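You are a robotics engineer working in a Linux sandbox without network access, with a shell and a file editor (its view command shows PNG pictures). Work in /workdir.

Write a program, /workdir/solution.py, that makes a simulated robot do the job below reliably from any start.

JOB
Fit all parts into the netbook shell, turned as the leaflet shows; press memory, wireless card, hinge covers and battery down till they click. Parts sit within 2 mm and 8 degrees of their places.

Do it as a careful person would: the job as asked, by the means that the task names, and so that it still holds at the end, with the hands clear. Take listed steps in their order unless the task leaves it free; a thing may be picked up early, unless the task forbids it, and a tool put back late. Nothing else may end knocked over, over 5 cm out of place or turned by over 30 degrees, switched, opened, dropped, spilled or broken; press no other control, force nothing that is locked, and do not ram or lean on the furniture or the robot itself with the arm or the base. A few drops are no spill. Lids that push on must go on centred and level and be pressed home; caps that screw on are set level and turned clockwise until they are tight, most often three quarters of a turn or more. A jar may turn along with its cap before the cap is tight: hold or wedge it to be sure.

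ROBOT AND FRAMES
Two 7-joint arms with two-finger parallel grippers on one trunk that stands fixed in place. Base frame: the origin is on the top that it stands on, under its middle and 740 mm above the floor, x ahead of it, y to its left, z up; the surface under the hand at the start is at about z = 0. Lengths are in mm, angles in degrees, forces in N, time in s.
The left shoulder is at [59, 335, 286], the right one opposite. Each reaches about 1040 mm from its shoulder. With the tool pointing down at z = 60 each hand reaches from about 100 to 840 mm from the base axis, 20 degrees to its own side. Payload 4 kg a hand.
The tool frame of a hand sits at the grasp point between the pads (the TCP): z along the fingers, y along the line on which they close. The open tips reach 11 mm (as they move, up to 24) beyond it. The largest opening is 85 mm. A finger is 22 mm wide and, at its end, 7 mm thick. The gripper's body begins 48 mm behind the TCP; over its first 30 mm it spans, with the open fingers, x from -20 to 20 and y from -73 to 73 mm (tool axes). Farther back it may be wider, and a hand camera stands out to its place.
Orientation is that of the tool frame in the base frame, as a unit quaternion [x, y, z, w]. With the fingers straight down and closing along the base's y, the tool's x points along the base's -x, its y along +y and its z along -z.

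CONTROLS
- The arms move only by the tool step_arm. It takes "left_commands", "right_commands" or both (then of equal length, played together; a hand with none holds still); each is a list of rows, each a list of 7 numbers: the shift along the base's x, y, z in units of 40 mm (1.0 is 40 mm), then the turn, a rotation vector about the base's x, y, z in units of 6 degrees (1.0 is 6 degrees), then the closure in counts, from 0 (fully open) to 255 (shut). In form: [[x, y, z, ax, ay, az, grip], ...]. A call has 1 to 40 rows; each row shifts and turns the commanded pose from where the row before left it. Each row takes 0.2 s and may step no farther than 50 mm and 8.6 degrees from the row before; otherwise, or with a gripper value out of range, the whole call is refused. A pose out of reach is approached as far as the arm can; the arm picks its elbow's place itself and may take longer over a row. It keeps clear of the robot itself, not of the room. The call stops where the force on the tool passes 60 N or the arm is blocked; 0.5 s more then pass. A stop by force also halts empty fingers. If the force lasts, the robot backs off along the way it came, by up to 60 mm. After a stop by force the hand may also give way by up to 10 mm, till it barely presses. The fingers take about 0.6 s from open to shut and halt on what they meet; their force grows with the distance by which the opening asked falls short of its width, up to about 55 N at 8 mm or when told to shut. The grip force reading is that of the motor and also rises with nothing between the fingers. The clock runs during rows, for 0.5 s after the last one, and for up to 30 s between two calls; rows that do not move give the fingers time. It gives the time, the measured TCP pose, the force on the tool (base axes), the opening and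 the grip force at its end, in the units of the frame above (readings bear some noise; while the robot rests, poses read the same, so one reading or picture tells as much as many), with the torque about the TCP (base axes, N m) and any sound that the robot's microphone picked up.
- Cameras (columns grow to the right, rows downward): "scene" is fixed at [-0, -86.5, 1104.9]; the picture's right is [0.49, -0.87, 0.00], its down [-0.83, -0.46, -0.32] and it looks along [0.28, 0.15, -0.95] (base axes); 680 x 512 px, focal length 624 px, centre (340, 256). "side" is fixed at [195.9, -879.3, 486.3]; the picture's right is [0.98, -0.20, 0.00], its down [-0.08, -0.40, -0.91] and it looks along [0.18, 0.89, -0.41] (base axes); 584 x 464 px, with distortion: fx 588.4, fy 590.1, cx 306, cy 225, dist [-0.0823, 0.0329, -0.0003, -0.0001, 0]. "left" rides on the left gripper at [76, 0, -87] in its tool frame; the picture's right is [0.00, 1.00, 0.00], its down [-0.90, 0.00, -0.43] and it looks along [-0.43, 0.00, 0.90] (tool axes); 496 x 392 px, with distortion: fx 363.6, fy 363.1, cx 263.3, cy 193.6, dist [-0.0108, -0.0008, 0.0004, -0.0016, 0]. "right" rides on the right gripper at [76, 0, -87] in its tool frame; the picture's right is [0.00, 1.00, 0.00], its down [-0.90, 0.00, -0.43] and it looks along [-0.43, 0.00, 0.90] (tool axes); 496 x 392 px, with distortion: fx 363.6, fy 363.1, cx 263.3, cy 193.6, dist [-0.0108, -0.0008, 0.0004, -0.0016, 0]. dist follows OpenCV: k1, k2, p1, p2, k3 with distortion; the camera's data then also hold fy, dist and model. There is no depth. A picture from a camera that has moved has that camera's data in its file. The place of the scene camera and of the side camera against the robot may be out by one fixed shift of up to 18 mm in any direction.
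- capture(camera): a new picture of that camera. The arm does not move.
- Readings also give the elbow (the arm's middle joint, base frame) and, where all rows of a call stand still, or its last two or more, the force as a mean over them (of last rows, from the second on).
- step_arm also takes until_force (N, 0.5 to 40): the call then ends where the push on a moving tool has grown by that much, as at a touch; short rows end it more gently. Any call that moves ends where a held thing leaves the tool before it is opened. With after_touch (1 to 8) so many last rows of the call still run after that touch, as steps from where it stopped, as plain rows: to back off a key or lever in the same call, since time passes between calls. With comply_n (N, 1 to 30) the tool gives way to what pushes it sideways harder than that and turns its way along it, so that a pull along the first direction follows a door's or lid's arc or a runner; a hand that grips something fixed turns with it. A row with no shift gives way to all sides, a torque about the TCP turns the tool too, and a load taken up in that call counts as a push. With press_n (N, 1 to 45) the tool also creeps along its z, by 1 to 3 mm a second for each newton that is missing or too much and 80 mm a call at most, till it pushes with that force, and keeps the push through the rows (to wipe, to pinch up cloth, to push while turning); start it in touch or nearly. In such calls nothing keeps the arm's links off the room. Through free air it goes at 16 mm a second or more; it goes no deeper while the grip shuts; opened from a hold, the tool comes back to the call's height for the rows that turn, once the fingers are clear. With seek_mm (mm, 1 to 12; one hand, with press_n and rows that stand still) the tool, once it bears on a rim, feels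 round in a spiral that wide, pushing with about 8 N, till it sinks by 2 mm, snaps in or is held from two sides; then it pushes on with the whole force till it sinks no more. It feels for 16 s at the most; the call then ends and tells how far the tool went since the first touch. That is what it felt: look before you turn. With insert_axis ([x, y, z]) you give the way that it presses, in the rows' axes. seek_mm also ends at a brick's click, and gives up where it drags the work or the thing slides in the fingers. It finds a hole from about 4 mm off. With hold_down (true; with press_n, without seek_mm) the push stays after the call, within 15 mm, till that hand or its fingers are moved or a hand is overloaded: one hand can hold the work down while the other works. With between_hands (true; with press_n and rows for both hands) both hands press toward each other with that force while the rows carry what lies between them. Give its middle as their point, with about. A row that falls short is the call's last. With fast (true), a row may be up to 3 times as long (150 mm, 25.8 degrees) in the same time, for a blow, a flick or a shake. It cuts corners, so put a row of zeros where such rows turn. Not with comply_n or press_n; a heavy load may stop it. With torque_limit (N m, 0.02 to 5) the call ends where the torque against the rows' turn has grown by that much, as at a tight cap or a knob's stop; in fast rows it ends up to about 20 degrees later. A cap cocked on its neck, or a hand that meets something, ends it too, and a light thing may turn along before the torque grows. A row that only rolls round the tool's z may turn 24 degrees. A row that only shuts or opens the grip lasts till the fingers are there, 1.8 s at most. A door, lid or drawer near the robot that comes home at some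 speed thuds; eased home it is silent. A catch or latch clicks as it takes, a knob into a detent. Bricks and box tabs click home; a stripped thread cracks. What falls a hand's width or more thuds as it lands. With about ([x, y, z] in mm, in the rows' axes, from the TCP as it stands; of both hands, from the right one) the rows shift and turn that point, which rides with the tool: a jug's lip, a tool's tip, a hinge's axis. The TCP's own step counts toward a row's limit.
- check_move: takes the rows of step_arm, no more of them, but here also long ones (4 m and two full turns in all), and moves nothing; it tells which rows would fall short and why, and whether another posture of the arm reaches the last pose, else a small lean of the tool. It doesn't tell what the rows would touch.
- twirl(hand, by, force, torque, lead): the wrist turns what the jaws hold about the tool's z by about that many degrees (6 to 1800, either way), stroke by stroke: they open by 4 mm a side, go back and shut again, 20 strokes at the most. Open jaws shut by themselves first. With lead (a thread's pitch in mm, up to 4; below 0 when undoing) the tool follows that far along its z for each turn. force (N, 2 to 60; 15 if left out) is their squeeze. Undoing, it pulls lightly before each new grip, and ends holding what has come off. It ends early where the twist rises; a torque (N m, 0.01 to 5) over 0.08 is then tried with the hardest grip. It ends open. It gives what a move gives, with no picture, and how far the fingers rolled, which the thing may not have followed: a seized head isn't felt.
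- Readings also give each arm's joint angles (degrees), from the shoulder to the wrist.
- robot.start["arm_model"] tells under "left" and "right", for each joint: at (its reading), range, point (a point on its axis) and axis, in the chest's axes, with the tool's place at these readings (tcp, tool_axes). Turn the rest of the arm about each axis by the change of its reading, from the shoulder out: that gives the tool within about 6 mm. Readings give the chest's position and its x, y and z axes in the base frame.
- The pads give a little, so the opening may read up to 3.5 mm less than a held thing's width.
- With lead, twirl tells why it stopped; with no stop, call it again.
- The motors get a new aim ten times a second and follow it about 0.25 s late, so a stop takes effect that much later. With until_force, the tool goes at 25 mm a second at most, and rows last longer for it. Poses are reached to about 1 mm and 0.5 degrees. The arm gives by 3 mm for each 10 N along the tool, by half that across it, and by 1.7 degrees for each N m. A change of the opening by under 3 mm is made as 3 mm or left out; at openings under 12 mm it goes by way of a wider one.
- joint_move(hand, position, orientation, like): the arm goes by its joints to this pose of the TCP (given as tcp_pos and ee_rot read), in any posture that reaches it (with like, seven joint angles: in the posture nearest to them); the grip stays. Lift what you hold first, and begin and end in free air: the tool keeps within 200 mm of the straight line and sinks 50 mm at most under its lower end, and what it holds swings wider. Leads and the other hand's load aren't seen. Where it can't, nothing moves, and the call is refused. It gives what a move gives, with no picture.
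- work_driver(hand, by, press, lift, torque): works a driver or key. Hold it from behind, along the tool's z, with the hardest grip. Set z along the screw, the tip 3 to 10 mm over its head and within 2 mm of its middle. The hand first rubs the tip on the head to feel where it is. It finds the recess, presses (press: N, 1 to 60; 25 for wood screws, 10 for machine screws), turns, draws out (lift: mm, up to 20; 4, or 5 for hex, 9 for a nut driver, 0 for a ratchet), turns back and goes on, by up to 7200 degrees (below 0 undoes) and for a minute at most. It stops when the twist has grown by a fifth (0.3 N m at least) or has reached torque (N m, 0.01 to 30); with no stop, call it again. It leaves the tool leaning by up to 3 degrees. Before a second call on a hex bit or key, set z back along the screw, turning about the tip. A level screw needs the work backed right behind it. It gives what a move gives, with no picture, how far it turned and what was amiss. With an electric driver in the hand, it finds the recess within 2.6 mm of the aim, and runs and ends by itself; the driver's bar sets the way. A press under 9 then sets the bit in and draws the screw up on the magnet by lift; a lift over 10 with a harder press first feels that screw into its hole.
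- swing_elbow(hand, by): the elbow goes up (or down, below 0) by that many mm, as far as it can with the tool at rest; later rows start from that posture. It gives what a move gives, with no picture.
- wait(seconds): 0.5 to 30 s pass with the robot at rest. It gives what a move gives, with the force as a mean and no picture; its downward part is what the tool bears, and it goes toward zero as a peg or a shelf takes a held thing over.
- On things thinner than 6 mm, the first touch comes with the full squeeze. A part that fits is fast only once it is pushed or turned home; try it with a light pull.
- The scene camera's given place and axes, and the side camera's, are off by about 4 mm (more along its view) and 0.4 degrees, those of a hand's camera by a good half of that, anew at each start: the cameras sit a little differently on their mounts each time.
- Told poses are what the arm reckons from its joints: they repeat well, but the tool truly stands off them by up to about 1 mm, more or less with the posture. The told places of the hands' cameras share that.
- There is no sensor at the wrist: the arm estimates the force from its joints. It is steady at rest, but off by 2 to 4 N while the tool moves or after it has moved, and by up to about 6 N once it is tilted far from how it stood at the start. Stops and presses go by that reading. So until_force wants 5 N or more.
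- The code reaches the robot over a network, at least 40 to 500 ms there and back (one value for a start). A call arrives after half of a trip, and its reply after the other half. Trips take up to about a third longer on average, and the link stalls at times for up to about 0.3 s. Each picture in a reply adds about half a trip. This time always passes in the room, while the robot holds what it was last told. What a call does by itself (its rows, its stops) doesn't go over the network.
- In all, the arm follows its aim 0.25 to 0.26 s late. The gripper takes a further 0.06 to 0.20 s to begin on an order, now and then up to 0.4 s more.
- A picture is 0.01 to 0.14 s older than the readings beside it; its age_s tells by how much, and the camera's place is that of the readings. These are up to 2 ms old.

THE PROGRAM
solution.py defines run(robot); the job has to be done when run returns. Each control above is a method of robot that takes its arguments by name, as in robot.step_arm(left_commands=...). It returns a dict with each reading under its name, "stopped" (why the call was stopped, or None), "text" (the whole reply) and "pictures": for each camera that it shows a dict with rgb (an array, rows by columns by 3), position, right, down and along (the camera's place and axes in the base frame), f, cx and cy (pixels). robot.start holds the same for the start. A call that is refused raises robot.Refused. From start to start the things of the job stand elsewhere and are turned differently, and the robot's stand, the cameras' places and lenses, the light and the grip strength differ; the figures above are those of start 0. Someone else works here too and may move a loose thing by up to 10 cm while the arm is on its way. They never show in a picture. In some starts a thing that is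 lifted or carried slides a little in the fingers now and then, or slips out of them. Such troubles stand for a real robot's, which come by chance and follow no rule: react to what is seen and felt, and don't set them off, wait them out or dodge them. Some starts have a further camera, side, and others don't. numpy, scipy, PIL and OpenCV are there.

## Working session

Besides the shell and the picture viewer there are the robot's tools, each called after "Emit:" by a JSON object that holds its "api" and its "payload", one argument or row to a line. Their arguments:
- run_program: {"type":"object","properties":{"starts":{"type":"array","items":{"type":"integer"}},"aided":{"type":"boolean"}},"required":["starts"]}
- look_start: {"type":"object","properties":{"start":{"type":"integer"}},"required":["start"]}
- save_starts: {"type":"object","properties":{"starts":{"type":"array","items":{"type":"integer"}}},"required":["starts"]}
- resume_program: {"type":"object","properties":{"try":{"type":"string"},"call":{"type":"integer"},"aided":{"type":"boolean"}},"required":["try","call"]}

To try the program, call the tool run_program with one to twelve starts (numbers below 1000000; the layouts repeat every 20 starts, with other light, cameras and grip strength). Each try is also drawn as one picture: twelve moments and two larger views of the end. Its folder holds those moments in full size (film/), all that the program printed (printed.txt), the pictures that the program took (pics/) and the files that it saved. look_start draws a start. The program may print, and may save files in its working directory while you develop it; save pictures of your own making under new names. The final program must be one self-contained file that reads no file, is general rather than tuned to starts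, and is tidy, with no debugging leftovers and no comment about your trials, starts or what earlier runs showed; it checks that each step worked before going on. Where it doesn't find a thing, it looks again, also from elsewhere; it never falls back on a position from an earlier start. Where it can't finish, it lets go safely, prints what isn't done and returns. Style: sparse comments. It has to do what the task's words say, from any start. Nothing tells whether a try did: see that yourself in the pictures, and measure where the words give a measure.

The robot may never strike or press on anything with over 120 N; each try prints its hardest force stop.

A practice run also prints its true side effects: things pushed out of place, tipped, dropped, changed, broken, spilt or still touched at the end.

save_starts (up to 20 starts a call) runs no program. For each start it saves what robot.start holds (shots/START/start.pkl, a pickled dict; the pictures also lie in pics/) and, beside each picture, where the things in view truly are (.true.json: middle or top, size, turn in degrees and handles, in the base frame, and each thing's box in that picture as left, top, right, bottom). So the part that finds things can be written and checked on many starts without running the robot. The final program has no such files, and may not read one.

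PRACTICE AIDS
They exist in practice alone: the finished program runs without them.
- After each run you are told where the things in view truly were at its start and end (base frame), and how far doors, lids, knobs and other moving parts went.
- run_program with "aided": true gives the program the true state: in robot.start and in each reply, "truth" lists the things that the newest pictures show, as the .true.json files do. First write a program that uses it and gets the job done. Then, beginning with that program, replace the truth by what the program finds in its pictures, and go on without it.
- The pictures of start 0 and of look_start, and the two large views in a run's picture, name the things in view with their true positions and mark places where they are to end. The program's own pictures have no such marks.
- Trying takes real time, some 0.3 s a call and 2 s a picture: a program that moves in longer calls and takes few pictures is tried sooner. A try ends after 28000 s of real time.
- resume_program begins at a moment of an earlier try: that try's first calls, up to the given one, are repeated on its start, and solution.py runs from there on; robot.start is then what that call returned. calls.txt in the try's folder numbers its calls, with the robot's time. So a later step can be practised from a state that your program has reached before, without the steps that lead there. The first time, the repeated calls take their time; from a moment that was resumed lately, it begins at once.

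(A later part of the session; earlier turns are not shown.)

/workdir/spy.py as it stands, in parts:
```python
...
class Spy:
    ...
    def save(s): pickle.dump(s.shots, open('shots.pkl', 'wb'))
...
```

Emit:
{"api": "run_program", "payload": {
  "starts": [68,75,77,69,80,81,82,83,84,85]
}}

```text
start 68: the program ran to its end; ended at 2316 s after 1326 calls; force stops 0; side effects: none; picture: runs/020_start68/film.png
truly, at the start (base frame, mm): green main board middle [444.0, 332.0, 18.0], turned 142.0 degrees; coin cell middle [196.0, 315.0, 18.0], turned -90.0 degrees; copper heat sink middle [326.0, 192.0, 14.0], turned 76.0 degrees; flat fan middle [321.0, 305.0, 14.0], turned -86.0 degrees; port board middle [469.0, -229.0, 14.0], turned -180.0 degrees; flash drive middle [448.0, -173.0, 13.0], turned 89.0 degrees; card reader middle [385.0, -195.0, 14.0], turned 117.0 degrees; charging inlet middle [296.0, -304.0, 16.0], turned -80.0 degrees; netbook speaker middle [44.0, 115.0, 8.0], turned -114.0 degrees; drive buffer middle [475.0, -334.0, 15.0], turned 11.0 degrees; lid hinge middle [333.0, -199.0, 17.0], turned 7.0 degrees; netbook speaker middle [107.0, 124.0, 8.0], turned 87.0 degrees; drive buffer middle [298.0, -336.0, 15.0], turned 57.0 degrees; lid hinge middle [270.0, -164.0, 17.0], turned -176.0 degrees; blue memory module middle [256.0, 290.0, 17.0], turned -90.0 degrees; wireless card middle [259.0, 200.0, 17.0], turned -84.0 degrees
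truly, at the end (base frame, mm): green main board middle [344.0, 50.0, 22.0], turned -90.0 degrees; coin cell middle [320.0, 82.0, 20.0], turned -118.0 degrees; copper heat sink middle [362.0, 72.0, 23.0], turned 90.0 degrees; flat fan middle [362.0, -55.0, 17.0], turned -180.0 degrees; port board middle [329.0, -104.0, 20.0], turned -90.0 degrees; flash drive middle [289.0, -58.0, 16.0], turned -90.0 degrees; card reader middle [281.0, 47.0, 17.0], turned 90.0 degrees; charging inlet middle [372.0, -120.0, 19.0], turned -90.0 degrees; netbook speaker middle [282.0, -117.0, 19.0], turned -90.0 degrees; drive buffer middle [288.0, -93.0, 18.0], turned 60.0 degrees; lid hinge middle [414.0, -117.0, 20.0], turned 90.0 degrees; netbook speaker middle [282.0, 111.0, 19.0], turned 90.0 degrees; drive buffer middle [289.0, -21.0, 18.0], turned 67.0 degrees; lid hinge middle [415.0, 111.0, 20.0], turned -90.0 degrees; blue memory module middle [320.0, 26.0, 20.0], turned -90.0 degrees; wireless card middle [366.0, 4.0, 20.0], turned -92.0 degrees
All parts are fitted, and those that click are pressed home.

start 75: the program ran to its end; ended at 2030 s after 1267 calls; force stops 0; side effects: none; picture: runs/020_start75/film.png
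truly, at the start (base frame, mm): green main board middle [517.0, 79.0, 19.0], turned 76.0 degrees; coin cell middle [246.0, 65.0, 18.0], turned -90.0 degrees; copper heat sink middle [373.0, -38.0, 14.0], turned -95.0 degrees; flat fan middle [371.0, 55.0, 14.0], turned -86.0 degrees; port board middle [441.0, -528.0, 14.0], turned -164.0 degrees; flash drive middle [486.0, -455.0, 13.0], turned -94.0 degrees; card reader middle [419.0, -415.0, 14.0], turned -26.0 degrees; charging inlet middle [313.0, -555.0, 16.0], turned -78.0 degrees; netbook speaker middle [152.0, 59.0, 8.0], turned -7.0 degrees; drive buffer middle [410.0, -585.0, 15.0], turned -133.0 degrees; lid hinge middle [349.0, -440.0, 17.0], turned -95.0 degrees; netbook speaker middle [154.0, -316.0, 8.0], turned 17.0 degrees; drive buffer middle [344.0, -563.0, 15.0], turned 99.0 degrees; lid hinge middle [314.0, -500.0, 17.0], turned -152.0 degrees; blue memory module middle [306.0, 40.0, 17.0], turned -90.0 degrees; wireless card middle [309.0, -50.0, 17.0], turned -84.0 degrees
truly, at the end (base frame, mm): green main board middle [395.0, -196.0, 22.0], turned -90.0 degrees; coin cell middle [371.0, -163.0, 20.0], turned -96.0 degrees; copper heat sink middle [413.0, -174.0, 23.0], turned -90.0 degrees; flat fan middle [411.0, -301.0, 17.0], turned -90.0 degrees; port board middle [379.0, -351.0, 20.0], turned -90.0 degrees; flash drive middle [339.0, -304.0, 16.0], turned -90.0 degrees; card reader middle [331.0, -199.0, 17.0], turned 90.0 degrees; charging inlet middle [422.0, -367.0, 19.0], turned -90.0 degrees; netbook speaker middle [331.0, -363.0, 19.0], turned -90.0 degrees; drive buffer middle [338.0, -340.0, 18.0], turned -90.0 degrees; lid hinge middle [464.0, -135.0, 20.0], turned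 -90.0 degrees; netbook speaker middle [332.0, -135.0, 19.0], turned 90.0 degrees; drive buffer middle [338.0, -268.0, 18.0], turned -179.0 degrees; lid hinge middle [464.0, -363.0, 20.0], turned -90.0 degrees; blue memory module middle [371.0, -220.0, 20.0], turned -90.0 degrees; wireless card middle [417.0, -242.0, 20.0], turned -91.0 degrees
All parts are fitted, and those that click are pressed home.

start 77: the program ran to its end; ended at 2074 s after 1246 calls; force stops 0; side effects: none; picture: runs/020_start77/film.png
truly, at the start (base frame, mm): green main board middle [469.0, 205.0, 23.0], turned -90.0 degrees; coin cell middle [246.0, 265.0, 18.0], turned -90.0 degrees; copper heat sink middle [373.0, 162.0, 14.0], turned -95.0 degrees; flat fan middle [384.0, 289.0, 14.0], turned 174.0 degrees; port board middle [475.0, -408.0, 12.0], turned 48.0 degrees; flash drive middle [486.0, -255.0, 13.0], turned -94.0 degrees; card reader middle [419.0, -242.0, 14.0], turned -83.0 degrees; charging inlet middle [511.0, -338.0, 16.0], turned -28.0 degrees; netbook speaker middle [184.0, 132.0, 8.0], turned -94.0 degrees; drive buffer middle [465.0, -354.0, 15.0], turned 5.0 degrees; lid hinge middle [349.0, -240.0, 17.0], turned -95.0 degrees; netbook speaker middle [160.0, -30.0, 8.0], turned -56.0 degrees; drive buffer middle [406.0, -285.0, 15.0], turned 0.0 degrees; lid hinge middle [533.0, -383.0, 14.0], turned -179.0 degrees; blue memory module middle [306.0, 240.0, 17.0], turned -90.0 degrees; wireless card middle [309.0, 150.0, 17.0], turned -84.0 degrees
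truly, at the end (base frame, mm): green main board middle [394.0, 2.0, 22.0], turned -90.0 degrees; coin cell middle [370.0, 34.0, 20.0], turned -117.0 degrees; copper heat sink middle [411.0, 24.0, 23.0], turned -90.0 degrees; flat fan middle [412.0, -103.0, 17.0], turned 90.0 degrees; port board middle [379.0, -152.0, 20.0], turned -90.0 degrees; flash drive middle [339.0, -105.0, 16.0], turned -90.0 degrees; card reader middle [331.0, 0.0, 17.0], turned -90.0 degrees; charging inlet middle [423.0, -167.0, 19.0], turned -90.0 degrees; netbook speaker middle [332.0, 64.0, 19.0], turned -90.0 degrees; drive buffer middle [339.0, -141.0, 18.0], turned 38.0 degrees; lid hinge middle [465.0, 63.0, 20.0], turned -90.0 degrees; netbook speaker middle [332.0, -164.0, 19.0], turned -90.0 degrees; drive buffer middle [339.0, -70.0, 18.0], turned 28.0 degrees; lid hinge middle [465.0, -164.0, 20.0], turned -90.0 degrees; blue memory module middle [371.0, -22.0, 20.0], turned -90.0 degrees; wireless card middle [417.0, -44.0, 20.0], turned -90.0 degrees
All parts are fitted, and those that click are pressed home.

start 69: the program ran to its end; ended at 3151 s after 2058 calls; force stops 0; side effects: none; picture: runs/020_start69/film.png
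truly, at the start (base frame, mm): green main board middle [478.0, 324.0, 19.0], turned -112.0 degrees; coin cell middle [246.0, 315.0, 18.0], turned -90.0 degrees; copper heat sink middle [373.0, 212.0, 14.0], turned -95.0 degrees; flat fan middle [371.0, 305.0, 14.0], turned -86.0 degrees; port board middle [530.0, -250.0, 13.0], turned 24.0 degrees; flash drive middle [486.0, -205.0, 13.0], turned -94.0 degrees; card reader middle [419.0, -204.0, 14.0], turned 112.0 degrees; charging inlet middle [500.0, -364.0, 8.0], turned 0.0 degrees; netbook speaker middle [201.0, 217.0, 11.0], turned 75.0 degrees; drive buffer middle [541.0, -343.0, 7.0], turned -32.0 degrees; lid hinge middle [349.0, -190.0, 17.0], turned -95.0 degrees; netbook speaker middle [94.0, 184.0, 8.0], turned 157.0 degrees; drive buffer middle [364.0, -331.0, 15.0], turned -37.0 degrees; lid hinge middle [322.0, -265.0, 17.0], turned -85.0 degrees; blue memory module middle [306.0, 290.0, 17.0], turned -90.0 degrees; wireless card middle [309.0, 200.0, 17.0], turned -84.0 degrees
truly, at the end (base frame, mm): green main board middle [396.0, 55.0, 22.0], turned -91.0 degrees; coin cell middle [372.0, 88.0, 20.0], turned -110.0 degrees; copper heat sink middle [414.0, 77.0, 23.0], turned -91.0 degrees; flat fan middle [411.0, -50.0, 17.0], turned -91.0 degrees; port board middle [378.0, -99.0, 20.0], turned -90.0 degrees; flash drive middle [338.0, -52.0, 16.0], turned -91.0 degrees; card reader middle [332.0, 53.0, 17.0], turned 89.0 degrees; charging inlet middle [421.0, -115.0, 19.0], turned 89.0 degrees; netbook speaker middle [334.0, 117.0, 19.0], turned 89.0 degrees; drive buffer middle [338.0, -88.0, 18.0], turned 13.0 degrees; lid hinge middle [467.0, 115.0, 20.0], turned -91.0 degrees;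 netbook speaker middle [330.0, -110.0, 19.0], turned 89.0 degrees; drive buffer middle [339.0, -15.0, 18.0], turned 18.0 degrees; lid hinge middle [463.0, -113.0, 20.0], turned -91.0 degrees; blue memory module middle [372.0, 32.0, 20.0], turned -91.0 degrees; wireless card middle [417.0, 9.0, 20.0], turned -89.0 degrees
Not done: hinge cover not fitted

start 80: the program ran to its end; ended at 1996 s after 1369 calls; force stops 0; side effects: none; picture: runs/020_start80/film.png
truly, at the start (base frame, mm): green main board middle [451.0, 347.0, 16.0], turned -20.0 degrees; coin cell middle [196.0, 315.0, 18.0], turned -90.0 degrees; copper heat sink middle [415.0, 186.0, 14.0], turned 170.0 degrees; flat fan middle [327.0, 321.0, 14.0], turned -101.0 degrees; port board middle [409.0, -254.0, 19.0], turned -136.0 degrees; flash drive middle [436.0, -205.0, 13.0], turned -94.0 degrees; card reader middle [351.0, -198.0, 14.0], turned -110.0 degrees; charging inlet middle [339.0, -298.0, 16.0], turned -108.0 degrees; netbook speaker middle [126.0, 272.0, 8.0], turned -176.0 degrees; drive buffer middle [462.0, -327.0, 15.0], turned 0.0 degrees; lid hinge middle [483.0, 7.0, 14.0], turned 2.0 degrees; netbook speaker middle [44.0, 83.0, 8.0], turned -50.0 degrees; drive buffer middle [492.0, -363.0, 7.0], turned -107.0 degrees; lid hinge middle [274.0, -279.0, 17.0], turned 80.0 degrees; blue memory module middle [256.0, 290.0, 17.0], turned -90.0 degrees; wireless card middle [259.0, 200.0, 17.0], turned -84.0 degrees
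truly, at the end (base frame, mm): green main board middle [346.0, 54.0, 22.0], turned -90.0 degrees; coin cell middle [322.0, 86.0, 20.0], turned -114.0 degrees; copper heat sink middle [363.0, 75.0, 23.0], turned 90.0 degrees; flat fan middle [363.0, -52.0, 17.0], turned 180.0 degrees; port board middle [330.0, -102.0, 20.0], turned -90.0 degrees; flash drive middle [290.0, -55.0, 16.0], turned -90.0 degrees; card reader middle [282.0, 51.0, 17.0], turned -90.0 degrees; charging inlet middle [374.0, -117.0, 19.0], turned -90.0 degrees; netbook speaker middle [283.0, 114.0, 19.0], turned 90.0 degrees; drive buffer middle [290.0, -19.0, 18.0], turned 63.0 degrees; lid hinge middle [416.0, 114.0, 20.0], turned -90.0 degrees; netbook speaker middle [283.0, -114.0, 19.0], turned -90.0 degrees; drive buffer middle [290.0, -90.0, 18.0], turned -53.0 degrees; lid hinge middle [415.0, -114.0, 20.0], turned 91.0 degrees; blue memory module middle [322.0, 30.0, 20.0], turned -90.0 degrees; wireless card middle [368.0, 8.0, 20.0], turned -90.0 degrees
All parts are fitted, and those that click are pressed home.

start 81: the program ran to its end; ended at 2537 s after 1506 calls; force stops 0; side effects: none; picture: runs/020_start81/film.png
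truly, at the start (base frame, mm): green main board middle [396.0, 46.0, 20.0], turned -154.0 degrees; coin cell middle [199.0, -134.0, 18.0], turned -45.0 degrees; copper heat sink middle [478.0, -41.0, 14.0], turned -89.0 degrees; flat fan middle [275.0, -20.0, 14.0], turned 134.0 degrees; port board middle [749.0, -491.0, 14.0], turned -60.0 degrees; flash drive middle [736.0, -331.0, 13.0], turned -49.0 degrees; card reader middle [696.0, -366.0, 14.0], turned -18.0 degrees; charging inlet middle [840.0, -360.0, 8.0], turned 176.0 degrees; netbook speaker middle [234.0, -417.0, 8.0], turned -62.0 degrees; drive buffer middle [811.0, -449.0, 15.0], turned -160.0 degrees; lid hinge middle [624.0, -397.0, 17.0], turned 8.0 degrees; netbook speaker middle [328.0, -374.0, 8.0], turned 92.0 degrees; drive buffer middle [690.0, -416.0, 15.0], turned 77.0 degrees; lid hinge middle [639.0, -474.0, 17.0], turned -45.0 degrees; blue memory module middle [259.0, -109.0, 17.0], turned -45.0 degrees; wireless card middle [325.0, -170.0, 17.0], turned -39.0 degrees
truly, at the end (base frame, mm): green main board middle [490.0, -214.0, 22.0], turned -45.0 degrees; coin cell middle [450.0, -208.0, 20.0], turned -20.0 degrees; copper heat sink middle [487.0, -186.0, 23.0], turned -45.0 degrees; flat fan middle [577.0, -276.0, 17.0], turned 45.0 degrees; port board middle [589.0, -334.0, 20.0], turned -42.0 degrees; flash drive middle [527.0, -330.0, 16.0], turned -45.0 degrees; card reader middle [447.0, -262.0, 17.0], turned -45.0 degrees; charging inlet middle [631.0, -314.0, 19.0], turned 135.0 degrees; netbook speaker middle [564.0, -376.0, 19.0], turned -45.0 degrees; drive buffer middle [553.0, -355.0, 18.0], turned -42.0 degrees; lid hinge middle [496.0, -122.0, 20.0],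 turned -45.0 degrees; netbook speaker middle [403.0, -216.0, 19.0], turned 135.0 degrees; drive buffer middle [501.0, -304.0, 18.0], turned 82.0 degrees; lid hinge middle [657.0, -282.0, 20.0], turned -45.0 degrees; blue memory module middle [490.0, -248.0, 20.0], turned -45.0 degrees; wireless card middle [538.0, -231.0, 20.0], turned -47.0 degrees
All parts are fitted, and those that click are pressed home.

start 82: the program ran to its end; ended at 2070 s after 1468 calls; force stops 0; side effects: none; picture: runs/020_start82/film.png
truly, at the start (base frame, mm): green main board middle [471.0, 353.0, 16.0], turned 75.0 degrees; coin cell middle [196.0, 315.0, 18.0], turned -90.0 degrees; copper heat sink middle [323.0, 212.0, 14.0], turned -95.0 degrees; flat fan middle [340.0, 290.0, 14.0], turned 6.0 degrees; port board middle [450.0, -296.0, 21.0], turned -135.0 degrees; flash drive middle [449.0, -223.0, 13.0], turned -88.0 degrees; card reader middle [364.0, -168.0, 14.0], turned 46.0 degrees; charging inlet middle [489.0, -364.0, 8.0], turned -46.0 degrees; netbook speaker middle [79.0, 168.0, 8.0], turned -42.0 degrees; drive buffer middle [437.0, -364.0, 7.0], turned 61.0 degrees; lid hinge middle [299.0, -190.0, 17.0], turned -95.0 degrees; netbook speaker middle [189.0, 260.0, 16.0], turned -140.0 degrees; drive buffer middle [409.0, -358.0, 5.0], turned -180.0 degrees; lid hinge middle [266.0, -271.0, 17.0], turned -58.0 degrees; blue memory module middle [256.0, 290.0, 17.0], turned -90.0 degrees; wireless card middle [259.0, 200.0, 17.0], turned -84.0 degrees
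truly, at the end (base frame, mm): green main board middle [345.0, 52.0, 22.0], turned -90.0 degrees; coin cell middle [321.0, 84.0, 20.0], turned -98.0 degrees; copper heat sink middle [362.0, 74.0, 23.0], turned -89.0 degrees; flat fan middle [363.0, -52.0, 17.0], turned 0.0 degrees; port board middle [330.0, -102.0, 20.0], turned -90.0 degrees; flash drive middle [290.0, -55.0, 16.0], turned -90.0 degrees; card reader middle [281.0, 49.0, 17.0], turned 90.0 degrees; charging inlet middle [374.0, -117.0, 19.0], turned -89.0 degrees; netbook speaker middle [283.0, -115.0, 19.0], turned -90.0 degrees; drive buffer middle [290.0, -91.0, 18.0], turned 113.0 degrees; lid hinge middle [415.0, 114.0, 20.0], turned -89.0 degrees; netbook speaker middle [282.0, 113.0, 19.0], turned -90.0 degrees; drive buffer middle [290.0, -19.0, 18.0], turned -69.0 degrees; lid hinge middle [416.0, -114.0, 20.0], turned -90.0 degrees; blue memory module middle [321.0, 28.0, 20.0], turned -90.0 degrees; wireless card middle [367.0, 6.0, 20.0], turned -90.0 degrees
All parts are fitted, and those that click are pressed home.

start 83: the program ran to its end; ended at 1899 s after 1149 calls; force stops 0; side effects: none; picture: runs/020_start83/film.png
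truly, at the start (base frame, mm): green main board middle [511.0, 309.0, 21.0], turned -72.0 degrees; coin cell middle [246.0, 315.0, 18.0], turned -90.0 degrees; copper heat sink middle [373.0, 212.0, 14.0], turned -95.0 degrees; flat fan middle [371.0, 305.0, 14.0], turned -86.0 degrees; port board middle [489.0, -352.0, 14.0], turned 114.0 degrees; flash drive middle [486.0, -205.0, 13.0], turned -94.0 degrees; card reader middle [426.0, -210.0, 14.0], turned -101.0 degrees; charging inlet middle [469.0, -301.0, 16.0], turned -2.0 degrees; netbook speaker middle [172.0, 162.0, 8.0], turned -86.0 degrees; drive buffer middle [351.0, -286.0, 15.0], turned -88.0 degrees; lid hinge middle [355.0, -223.0, 17.0], turned 78.0 degrees; netbook speaker middle [290.0, 370.0, 10.0], turned 111.0 degrees; drive buffer middle [540.0, -286.0, 7.0], turned 27.0 degrees; lid hinge middle [321.0, -339.0, 17.0], turned -145.0 degrees; blue memory module middle [306.0, 290.0, 17.0], turned -90.0 degrees; wireless card middle [309.0, 200.0, 17.0], turned -84.0 degrees
truly, at the end (base frame, mm): green main board middle [396.0, 52.0, 22.0], turned -90.0 degrees; coin cell middle [372.0, 84.0, 20.0], turned -119.0 degrees; copper heat sink middle [413.0, 73.0, 23.0], turned -90.0 degrees; flat fan middle [413.0, -53.0, 17.0], turned -90.0 degrees; port board middle [380.0, -103.0, 20.0], turned -90.0 degrees; flash drive middle [340.0, -56.0, 16.0], turned -90.0 degrees; card reader middle [332.0, 49.0, 17.0], turned -91.0 degrees; charging inlet middle [424.0, -118.0, 19.0], turned 90.0 degrees; netbook speaker middle [333.0, 112.0, 19.0], turned -90.0 degrees; drive buffer middle [340.0, -20.0, 18.0], turned -63.0 degrees; lid hinge middle [466.0, 113.0, 20.0], turned 90.0 degrees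; netbook speaker middle [333.0, -115.0, 19.0], turned 90.0 degrees; drive buffer middle [340.0, -92.0, 18.0], turned 22.0 degrees; lid hinge middle [466.0, -115.0, 20.0], turned -90.0 degrees; blue memory module middle [372.0, 28.0, 20.0], turned -90.0 degrees; wireless card middle [418.0, 6.0, 20.0], turned -90.0 degrees
All parts are fitted, and those that click are pressed home.

start 84: the program ran to its end; ended at 1883 s after 1343 calls; force stops 0; side effects: none; picture: runs/020_start84/film.png
truly, at the start (base frame, mm): green main board middle [493.0, 277.0, 19.0], turned -124.0 degrees; coin cell middle [246.0, 265.0, 18.0], turned -90.0 degrees; copper heat sink middle [373.0, 162.0, 14.0], turned -95.0 degrees; flat fan middle [376.0, 304.0, 13.0], turned 83.0 degrees; port board middle [515.0, -324.0, 17.0], turned -122.0 degrees; flash drive middle [486.0, -255.0, 13.0], turned -94.0 degrees; card reader middle [530.0, -127.0, 12.0], turned 180.0 degrees; charging inlet middle [357.0, -306.0, 16.0], turned 169.0 degrees; netbook speaker middle [119.0, 155.0, 8.0], turned 40.0 degrees; drive buffer middle [315.0, -283.0, 15.0], turned -159.0 degrees; lid hinge middle [534.0, -188.0, 14.0], turned -10.0 degrees; netbook speaker middle [165.0, 275.0, 8.0], turned -5.0 degrees; drive buffer middle [373.0, -414.0, 7.0], turned -85.0 degrees; lid hinge middle [323.0, -369.0, 17.0], turned 108.0 degrees; blue memory module middle [306.0, 240.0, 17.0], turned -90.0 degrees; wireless card middle [309.0, 150.0, 17.0], turned -84.0 degrees
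truly, at the end (base frame, mm): green main board middle [396.0, 3.0, 22.0], turned -90.0 degrees; coin cell middle [372.0, 35.0, 20.0], turned -113.0 degrees; copper heat sink middle [413.0, 25.0, 23.0], turned -90.0 degrees; flat fan middle [413.0, -102.0, 17.0], turned 0.0 degrees; port board middle [380.0, -151.0, 20.0], turned -90.0 degrees; flash drive middle [340.0, -105.0, 16.0], turned -90.0 degrees; card reader middle [332.0, 1.0, 17.0], turned -90.0 degrees; charging inlet middle [424.0, -167.0, 19.0], turned -90.0 degrees; netbook speaker middle [333.0, 64.0, 19.0], turned -90.0 degrees; drive buffer middle [340.0, -69.0, 18.0], turned -113.0 degrees; lid hinge middle [465.0, 64.0, 20.0], turned 90.0 degrees; netbook speaker middle [333.0, -164.0, 19.0], turned -90.0 degrees; drive buffer middle [340.0, -141.0, 18.0], turned -4.0 degrees; lid hinge middle [466.0, -163.0, 20.0], turned 90.0 degrees; blue memory module middle [372.0, -21.0, 20.0], turned -90.0 degrees; wireless card middle [418.0, -43.0, 20.0], turned -90.0 degrees
All parts are fitted, and those that click are pressed home.

start 85: the program ran to its end; ended at 1392 s after 1046 calls; force stops 0; side effects: none; picture: runs/020_start85/film.png
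truly, at the start (base frame, mm): green main board middle [501.0, 295.0, 22.0], turned 176.0 degrees; coin cell middle [246.0, 315.0, 18.0], turned -90.0 degrees; copper heat sink middle [373.0, 212.0, 14.0], turned -95.0 degrees; flat fan middle [371.0, 305.0, 14.0], turned -86.0 degrees; port board middle [487.0, -259.0, 18.0], turned 120.0 degrees; flash drive middle [486.0, -205.0, 13.0], turned -94.0 degrees; card reader middle [407.0, -170.0, 14.0], turned -88.0 degrees; charging inlet middle [373.0, -244.0, 16.0], turned 29.0 degrees; netbook speaker middle [199.0, 218.0, 11.0], turned 117.0 degrees; drive buffer middle [364.0, -303.0, 15.0], turned -48.0 degrees; lid hinge middle [349.0, -190.0, 17.0], turned -95.0 degrees; netbook speaker middle [133.0, 203.0, 8.0], turned 8.0 degrees; drive buffer middle [334.0, -326.0, 15.0], turned 9.0 degrees; lid hinge middle [421.0, -354.0, 16.0], turned 18.0 degrees; blue memory module middle [306.0, 290.0, 17.0], turned -90.0 degrees; wireless card middle [309.0, 200.0, 17.0], turned -84.0 degrees
truly, at the end (base frame, mm): green main board middle [395.0, 52.0, 22.0], turned -90.0 degrees; coin cell middle [371.0, 84.0, 20.0], turned -110.0 degrees; copper heat sink middle [412.0, 74.0, 23.0], turned -90.0 degrees; flat fan middle [412.0, -53.0, 17.0], turned -90.0 degrees; port board middle [379.0, -102.0, 20.0], turned -90.0 degrees; flash drive middle [339.0, -56.0, 16.0], turned -90.0 degrees; card reader middle [331.0, 49.0, 17.0], turned -90.0 degrees; charging inlet middle [423.0, -118.0, 19.0], turned 90.0 degrees; netbook speaker middle [332.0, 114.0, 19.0], turned 90.0 degrees; drive buffer middle [339.0, -19.0, 18.0], turned -14.0 degrees; lid hinge middle [465.0, 113.0, 20.0], turned -90.0 degrees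; netbook speaker middle [332.0, -114.0, 19.0], turned -90.0 degrees; drive buffer middle [339.0, -92.0, 18.0], turned -25.0 degrees; lid hinge middle [465.0, -115.0, 20.0], turned 90.0 degrees; blue memory module middle [371.0, 28.0, 20.0], turned -90.0 degrees; wireless card middle [417.0, 6.0, 20.0], turned -88.0 degrees
All parts are fitted, and those that click are pressed home.
```

```bash
cd /workdir; cat ev.py; for s in 68 75 77 69 80 81 82 83 84 85; do echo "== $s: $(grep -c '^DROP' runs/020_start$s/log.txt) drops; $(grep '^FLIP' runs/020_start$s/log.txt | tr '\n' ';')"; done; python3 ev.py 020 69 | cut -c1-260 | tail -70
```

```text
import sys,re
run,starts=sys.argv[1],sys.argv[2:]
for s in starts:
    print('##### start',s)
    n=t=0;kind=''
    for l in open(f'runs/{run}_start{s}/log.txt'):
        m=re.match(r'  #(\d+)( t(\d+))?',l)
        if m:
            n=int(m.group(1)); t=int(m.group(3) or t)
            if 'REFUSED' in l or 'passed its limit' in l or 'blocked' in l or 'thud' in l or 'crack' in l: print(n,t,'   ',l.strip()[:30],'...',l.strip()[-130:])
            continue
        if re.match(r'(DROP|BARRED|NOT TAKEN|PUT ASIDE|SLIPPED|SITS NOT|SEARCH|sought|Trace|   slid|PLAN .* None)',l): print(n,t,kind,'|',l.strip()[:110])
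        elif l.startswith('===='): kind=l.strip()[5:]
== 68: 6 drops; FLIP memory module True;FLIPPED memory module;FLIP wireless card True;FLIPPED wireless card;
== 75: 4 drops; FLIP wireless card True;FLIPPED wireless card;
== 77: 3 drops; FLIP memory module True;FLIPPED memory module;FLIP wireless card True;FLIPPED wireless card;
== 69: 2 drops; 
== 80: 3 drops; FLIP memory module True;FLIP memory module True;FLIP wireless card True;FLIPPED wireless card;
== 81: 7 drops; FLIP memory module True;FLIPPED memory module;FLIP wireless card True;FLIPPED wireless card;
== 82: 3 drops; FLIP wireless card True;FLIPPED wireless card;
== 83: 4 drops; FLIP wireless card True;FLIPPED wireless card;
== 84: 6 drops; 
== 85: 1 drops; 
##### start 69
149 283 FILL speaker | SLIPPED
261 450 FILL speaker | SLIPPED
463 741 FILL charging inlet | sought 1.422623146027746 [-2.4   2.68  1.42] [0.5 4.6 4.8]
658 1021 FILL wireless card | DROP wireless card
660 1024 FILL wireless card | SLIPPED
806 1229 FILL heat sink | SLIPPED
945 1420 FILL hinge cover | DROP hinge cover
947 1424 FILL hinge cover | SLIPPED
1090 1682 FILL hinge cover | SEARCH hinge cover
1236 1898 FILL hinge cover | SEARCH hinge cover
1495 2268 FILL hinge cover | SEARCH hinge cover
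1632 2505 FILL hinge cover | SEARCH hinge cover
1787 2732 FILL hinge cover | SEARCH hinge cover
1904 2924 FILL hinge cover | SEARCH hinge cover
```

```bash
cd /workdir && awk '/^DROP hinge cover/{f=1} f' runs/020_start69/log.txt | grep -v "^  #.* check" | cut -c1-200 | grep -v "^  #[0-9]* t[0-9]* \(step\|swin\)" | head -120; awk '/^DROP hinge cover/{f=1} f' runs/020_start69/log.txt | head -5 | cut -c1-300
```

```text
DROP hinge cover
SLIPPED
  #954 pic 218 left inspect hinge cover
  #957 pic 219 left inspect hinge cover
  #960 pic 220 left inspect hinge cover
study hinge cover 3 ('hinge cover', array([411.26,  34.7 ,  25.47]), 90, 'c0.37 e0.42 q0.60')
  #963 pic 221 left near
  #966 pic 222 left near
  #969 pic 223 left near
  seen hinge cover [309.57 199.93  15.21] c0.67 e0.45 s0.00 q1.05 1
  not hinge cover [450.3  295.58  17.07] c0.17 e0.38 s0.06 q0.42 2
  #975 pic 224 right inspect hinge cover
  #978 pic 225 right inspect hinge cover
  #981 pic 226 right inspect hinge cover
study hinge cover 3 ('hinge cover', array([309.97, 199.46,  16.82]), 0, 'c0.33 e0.24 q0.57')
  #984 pic 227 right near
  #987 pic 228 right near
  #990 pic 229 right near
  seen hinge cover [307.31 279.49  15.98] c0.68 e0.35 s0.16 q0.75 3
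  not hinge cover [309.42 200.66  13.  ] c0.44 e0.37 s0.00 q0.71 3
  not hinge cover [247.28 316.47  13.37] c0.12 e0.41 s0.00 q0.28 3
  not hinge cover [452.65 295.99  15.67] c0.12 e0.26 s0.09 q0.18 2
  not hinge cover [470.54 294.94  17.41] c0.11 e0.20 s0.15 q0.05 2
  #993 pic 230 right inspect hinge cover
  #996 pic 231 right inspect hinge cover
  #1000 pic 232 right inspect hinge cover
study hinge cover 3 ('hinge cover', array([306.36, 278.9 ,  14.42]), 90, 'c0.67 e0.29 q0.64')
  #1003 pic 233 right near
  #1006 pic 234 right near
  #1009 pic 235 right near
  seen hinge cover [309.38 199.36  15.11] c0.36 e0.29 s0.00 q0.65 3
  not hinge cover [307.   278.99  12.5 ] c0.62 e0.30 s0.16 q0.64 3
  not hinge cover [307.   278.98  12.44] c0.61 e0.30 s0.16 q0.63 3
  not hinge cover [306.99 279.44  12.74] c0.64 e0.31 s0.17 q0.61 3
  not hinge cover [450.56 293.09  18.78] c0.11 e0.23 s0.08 q0.13 2
  #1012 pic 236 right inspect hinge cover
  #1015 pic 237 right inspect hinge cover
  #1018 pic 238 right inspect hinge cover
study hinge cover 3 ('hinge cover', array([310.28, 198.33,  14.3 ]), 9, 'c0.43 e0.28 q0.66')
  #1022 pic 239 right near
  #1026 pic 240 right near
  #1029 pic 241 right near
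  seen hinge cover [304.21 278.01  17.3 ] c0.73 e0.32 s0.18 q0.74 3
  not hinge cover [309.09 199.85  14.33] c0.38 e0.31 s0.00 q0.69 3
  not hinge cover [244.71 313.06  16.62] c0.11 e0.31 s0.00 q0.32 3
  not hinge cover [450.74 293.67  17.57] c0.11 e0.19 s0.08 q0.14 2
  #1032 pic 242 right inspect hinge cover
  #1035 pic 243 right inspect hinge cover
  #1039 pic 244 right inspect hinge cover
study hinge cover 3 ('hinge cover', array([306.8 , 279.39,  13.45]), 0, 'c0.76 e0.25 q0.68')
  #1042 pic 245 right near
  #1045 pic 246 right near
  #1048 pic 247 right near
  not hinge cover [309.7  199.85  14.97] c0.40 e0.33 s0.00 q0.68 3
  not hinge cover [306.53 279.16  13.58] c0.62 e0.30 s0.16 q0.63 3
  not hinge cover [306.53 279.17  13.56] c0.61 e0.30 s0.16 q0.62 3
  not hinge cover [248.33 313.65  16.14] c0.10 e0.28 s0.00 q0.29 3
  #1055 pic 248 left inspect hinge cover
  #1059 pic 249 left inspect hinge cover
  #1062 pic 250 left inspect hinge cover
study hinge cover 3 ('hinge cover', array([ 224.83, -197.28,   17.04]), 0, 'c0.77 e0.65 q1.40')
  #1065 pic 251 left inspect hinge cover
signs [None, np.float64(-0.019824041773418614), np.float64(0.09581813961267471), np.float64(0.11490227744578824)]
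touch up hinge cover s0.64 n532 [ 0.03 -0.02  0.03  0.02 -0.    0.1 ]
PLAN hinge cover ('left', 0, np.float64(1.1), 19, 4.0, 0.0, 'seat', array([ 0.  ,  0.  , 32.36]), 0, 0)
  #1069 pic 252 left pregrasp
touch up hinge cover s0.65 n670 [-0.02  0.   -0.01  0.02 -0.01 -0.14]
touch up hinge cover s0.72 n138 [-0.09  0.02  0.01  0.01 -0.   -0.47]
at grasp [ 0.06 -0.35 -0.02  0.4  -0.21  0.17]
  #1077 pic 253 left carry
in hand s0.71 n55 [ 0.01 -0.1  -0.18 -0.18 -0.01 -0.06]
   free s0.77 n57 [ 0.   -0.08  0.25 -2.2  -0.01 -0.05]
shell s0.50 n700 [ 0.1   0.72  0.34  0.01  0.04 -0.  ]
base s0.50 n133 [ 0.25 -0.05 -0.02 -0.    0.   -0.49]
  #1079 pic 254 left hover
in hand s0.69 n55 [ 0.   -0.11 -0.17 -0.15 -0.   -0.04]
   free s0.75 n57 [ 0.   -0.18 -0.02 -1.69 -0.01 -0.06]
shell s0.50 n700 [ 0.18  0.05 -0.08  0.01  0.    0.11]
base s0.44 n102 [ 0.18 -0.21 -0.01  0.    0.01 -0.3 ]
off [0.19 0.02 0.69] [0.25 0.07 0.71]
down 0.2871479198991054 [ 0.47 -0.71  0.29] [-1.1 -0.9  4.7]
shell s0.52 n1400 [-0.13  0.03  0.18 -0.01  0.06 -0.11]
base s0.56 n159 [ 0.65 -0.16 -0.08  0.01  0.01  0.2 ]
sits hinge cover s0.66 n247 [-0.    0.28 -0.08 -0.38 -0.03 -0.32]
==== FILL hinge cover
SEARCH hinge cover
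  #1093 pic 257 left inspect battery
  #1096 pic 258 left inspect battery
  #1099 pic 259 left inspect battery
study battery 3 ('battery', array([222.64,  20.8 ,  18.49]), 0, 'c0.83 e0.74 q1.57')
  #1102 pic 260 left survey
  #1105 pic 261 left survey
  #1108 pic 262 left survey
  #1111 pic 263 left survey
  #1114 pic 264 left survey
  #1117 pic 265 left survey
  #1123 pic 266 right survey
  #1126 pic 267 right survey
  #1129 pic 268 right survey
  #1132 pic 269 right survey
  #1135 pic 270 right survey
  #1138 pic 271 right survey
  not hinge cover [305.05 282.05  14.7 ] c0.83 e0.29 s0.17 q0.77 4
  not hinge cover [305.27 281.95  14.5 ] c0.86 e0.27 s0.17 q0.76 3
  not hinge cover [308.35 200.59  13.97] c0.45 e0.26 s0.00 q0.66 4
  not hinge cover [246.26 313.71  16.32] c0.20 e0.31 s0.00 q0.42 3
  seen battery [222.46  20.55  17.5 ] c0.81 e0.68 s0.00 q1.48 4
  not battery [20.69 18.75 76.9 ] c0.40 e0.07 s0.42 q-0.29 2
  not hinge cover [306.19 279.36  15.31] c0.81 e0.29 s0.17 q0.80 3
  not hinge cover [305.05 282.02  14.85] c0.82 e0.28 s0.17 q0.76 4
  not hinge cover [308.35 200.41  14.22] c0.46 e0.32 s0.00 q0.65 4
  not hinge cover [247.48 313.87  15.39] c0.19 e0.32 s0.00 q0.42 3
  #1141 pic 272 right survey
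  #1144 pic 273 right survey
  #1147 pic 274 right survey
  #1150 pic 275 right survey
  #1153 pic 276 right survey
  #1156 pic 277 right survey
  #1159 pic 278 right survey
  #1162 pic 279 right survey
DROP hinge cover
  #946 t1422 step l 7 g190 [411.8, 58.7, 76.2] F [0.1, -0.4, -0.8] w 21.3 0.1 q [32, 36, -8, 105, 7, 40, 40]  
  #947 t1424 step l 1 g235 [411.7, 58.7, 76.2] F [-0.1, -0.4, -0.7] w 6.6 0.1 q [32, 36, -8, 105, 7, 40, 40]  
SLIPPED
  #948 t1425 step l 1 g235 [411.8, 58.7, 76.2] F [0.0, -0.5, -0.6] w 6.6 0.1 q [32, 36, -8, 105, 7, 40, 40]  
```

View /workdir/runs/020_start69/film.png

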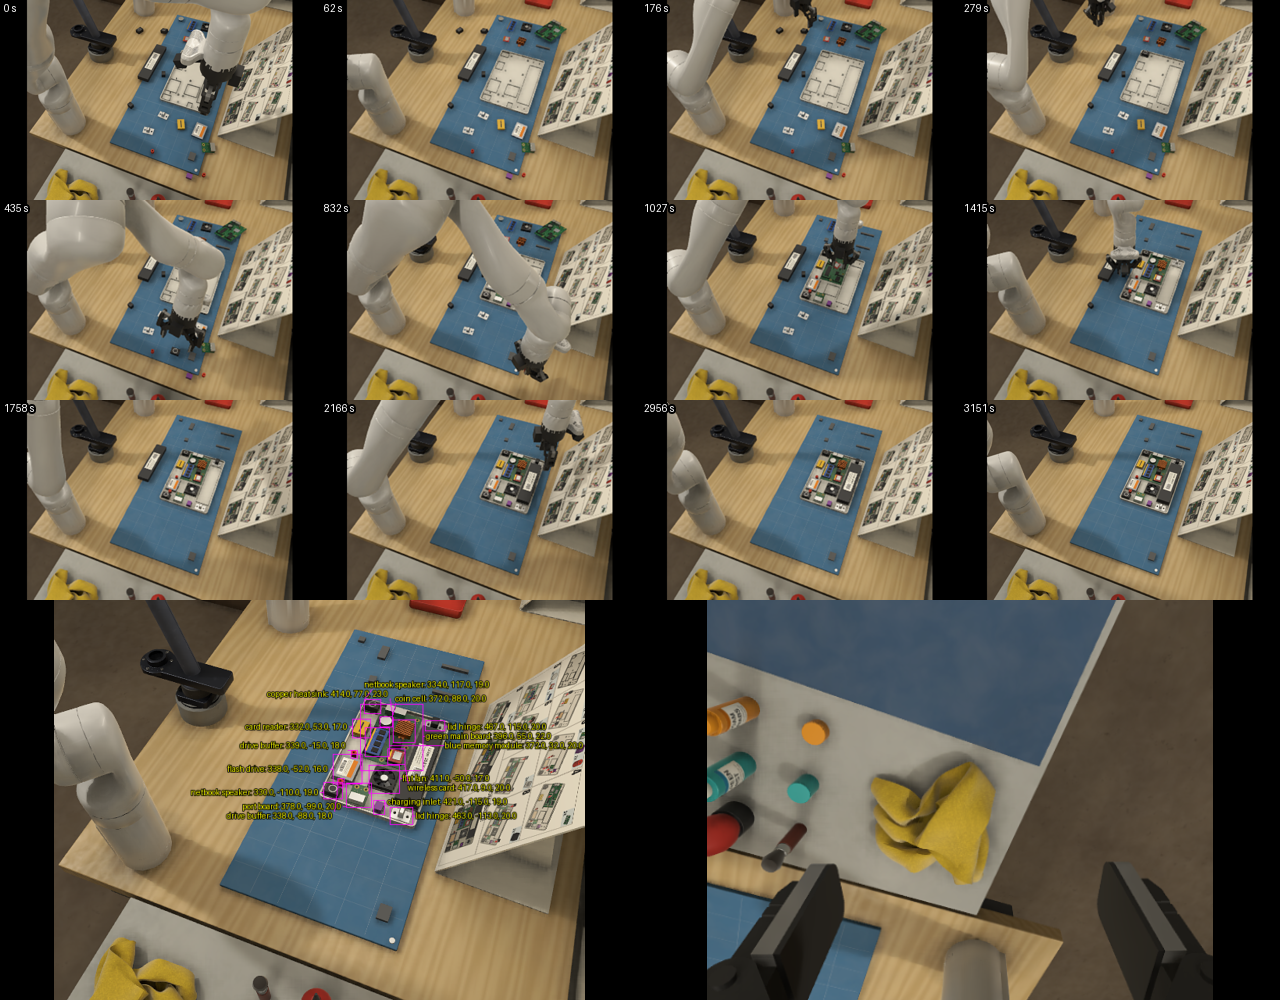

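```bash
cd /workdir && ls runs/020_start69/pics | sed -n 219,226p; python3 - <<'E'
from PIL import Image
import glob
f=sorted(glob.glob('runs/020_start69/pics/*.png'))
print(len(f))
ims=[Image.open(f[k]) for k in (218,219,220,221,222,223)]
W=Image.new('RGB',(496*3,392*2))
for i,im in enumerate(ims): W.paste(im,(496*(i%3),392*(i//3)))
W.save('v/ih.png')
E
```

```text
1279_left.json
1279_left.png
1282_left.json
1282_left.png
1287_right.json
1287_right.png
128_right.json
128_right.png
540
```

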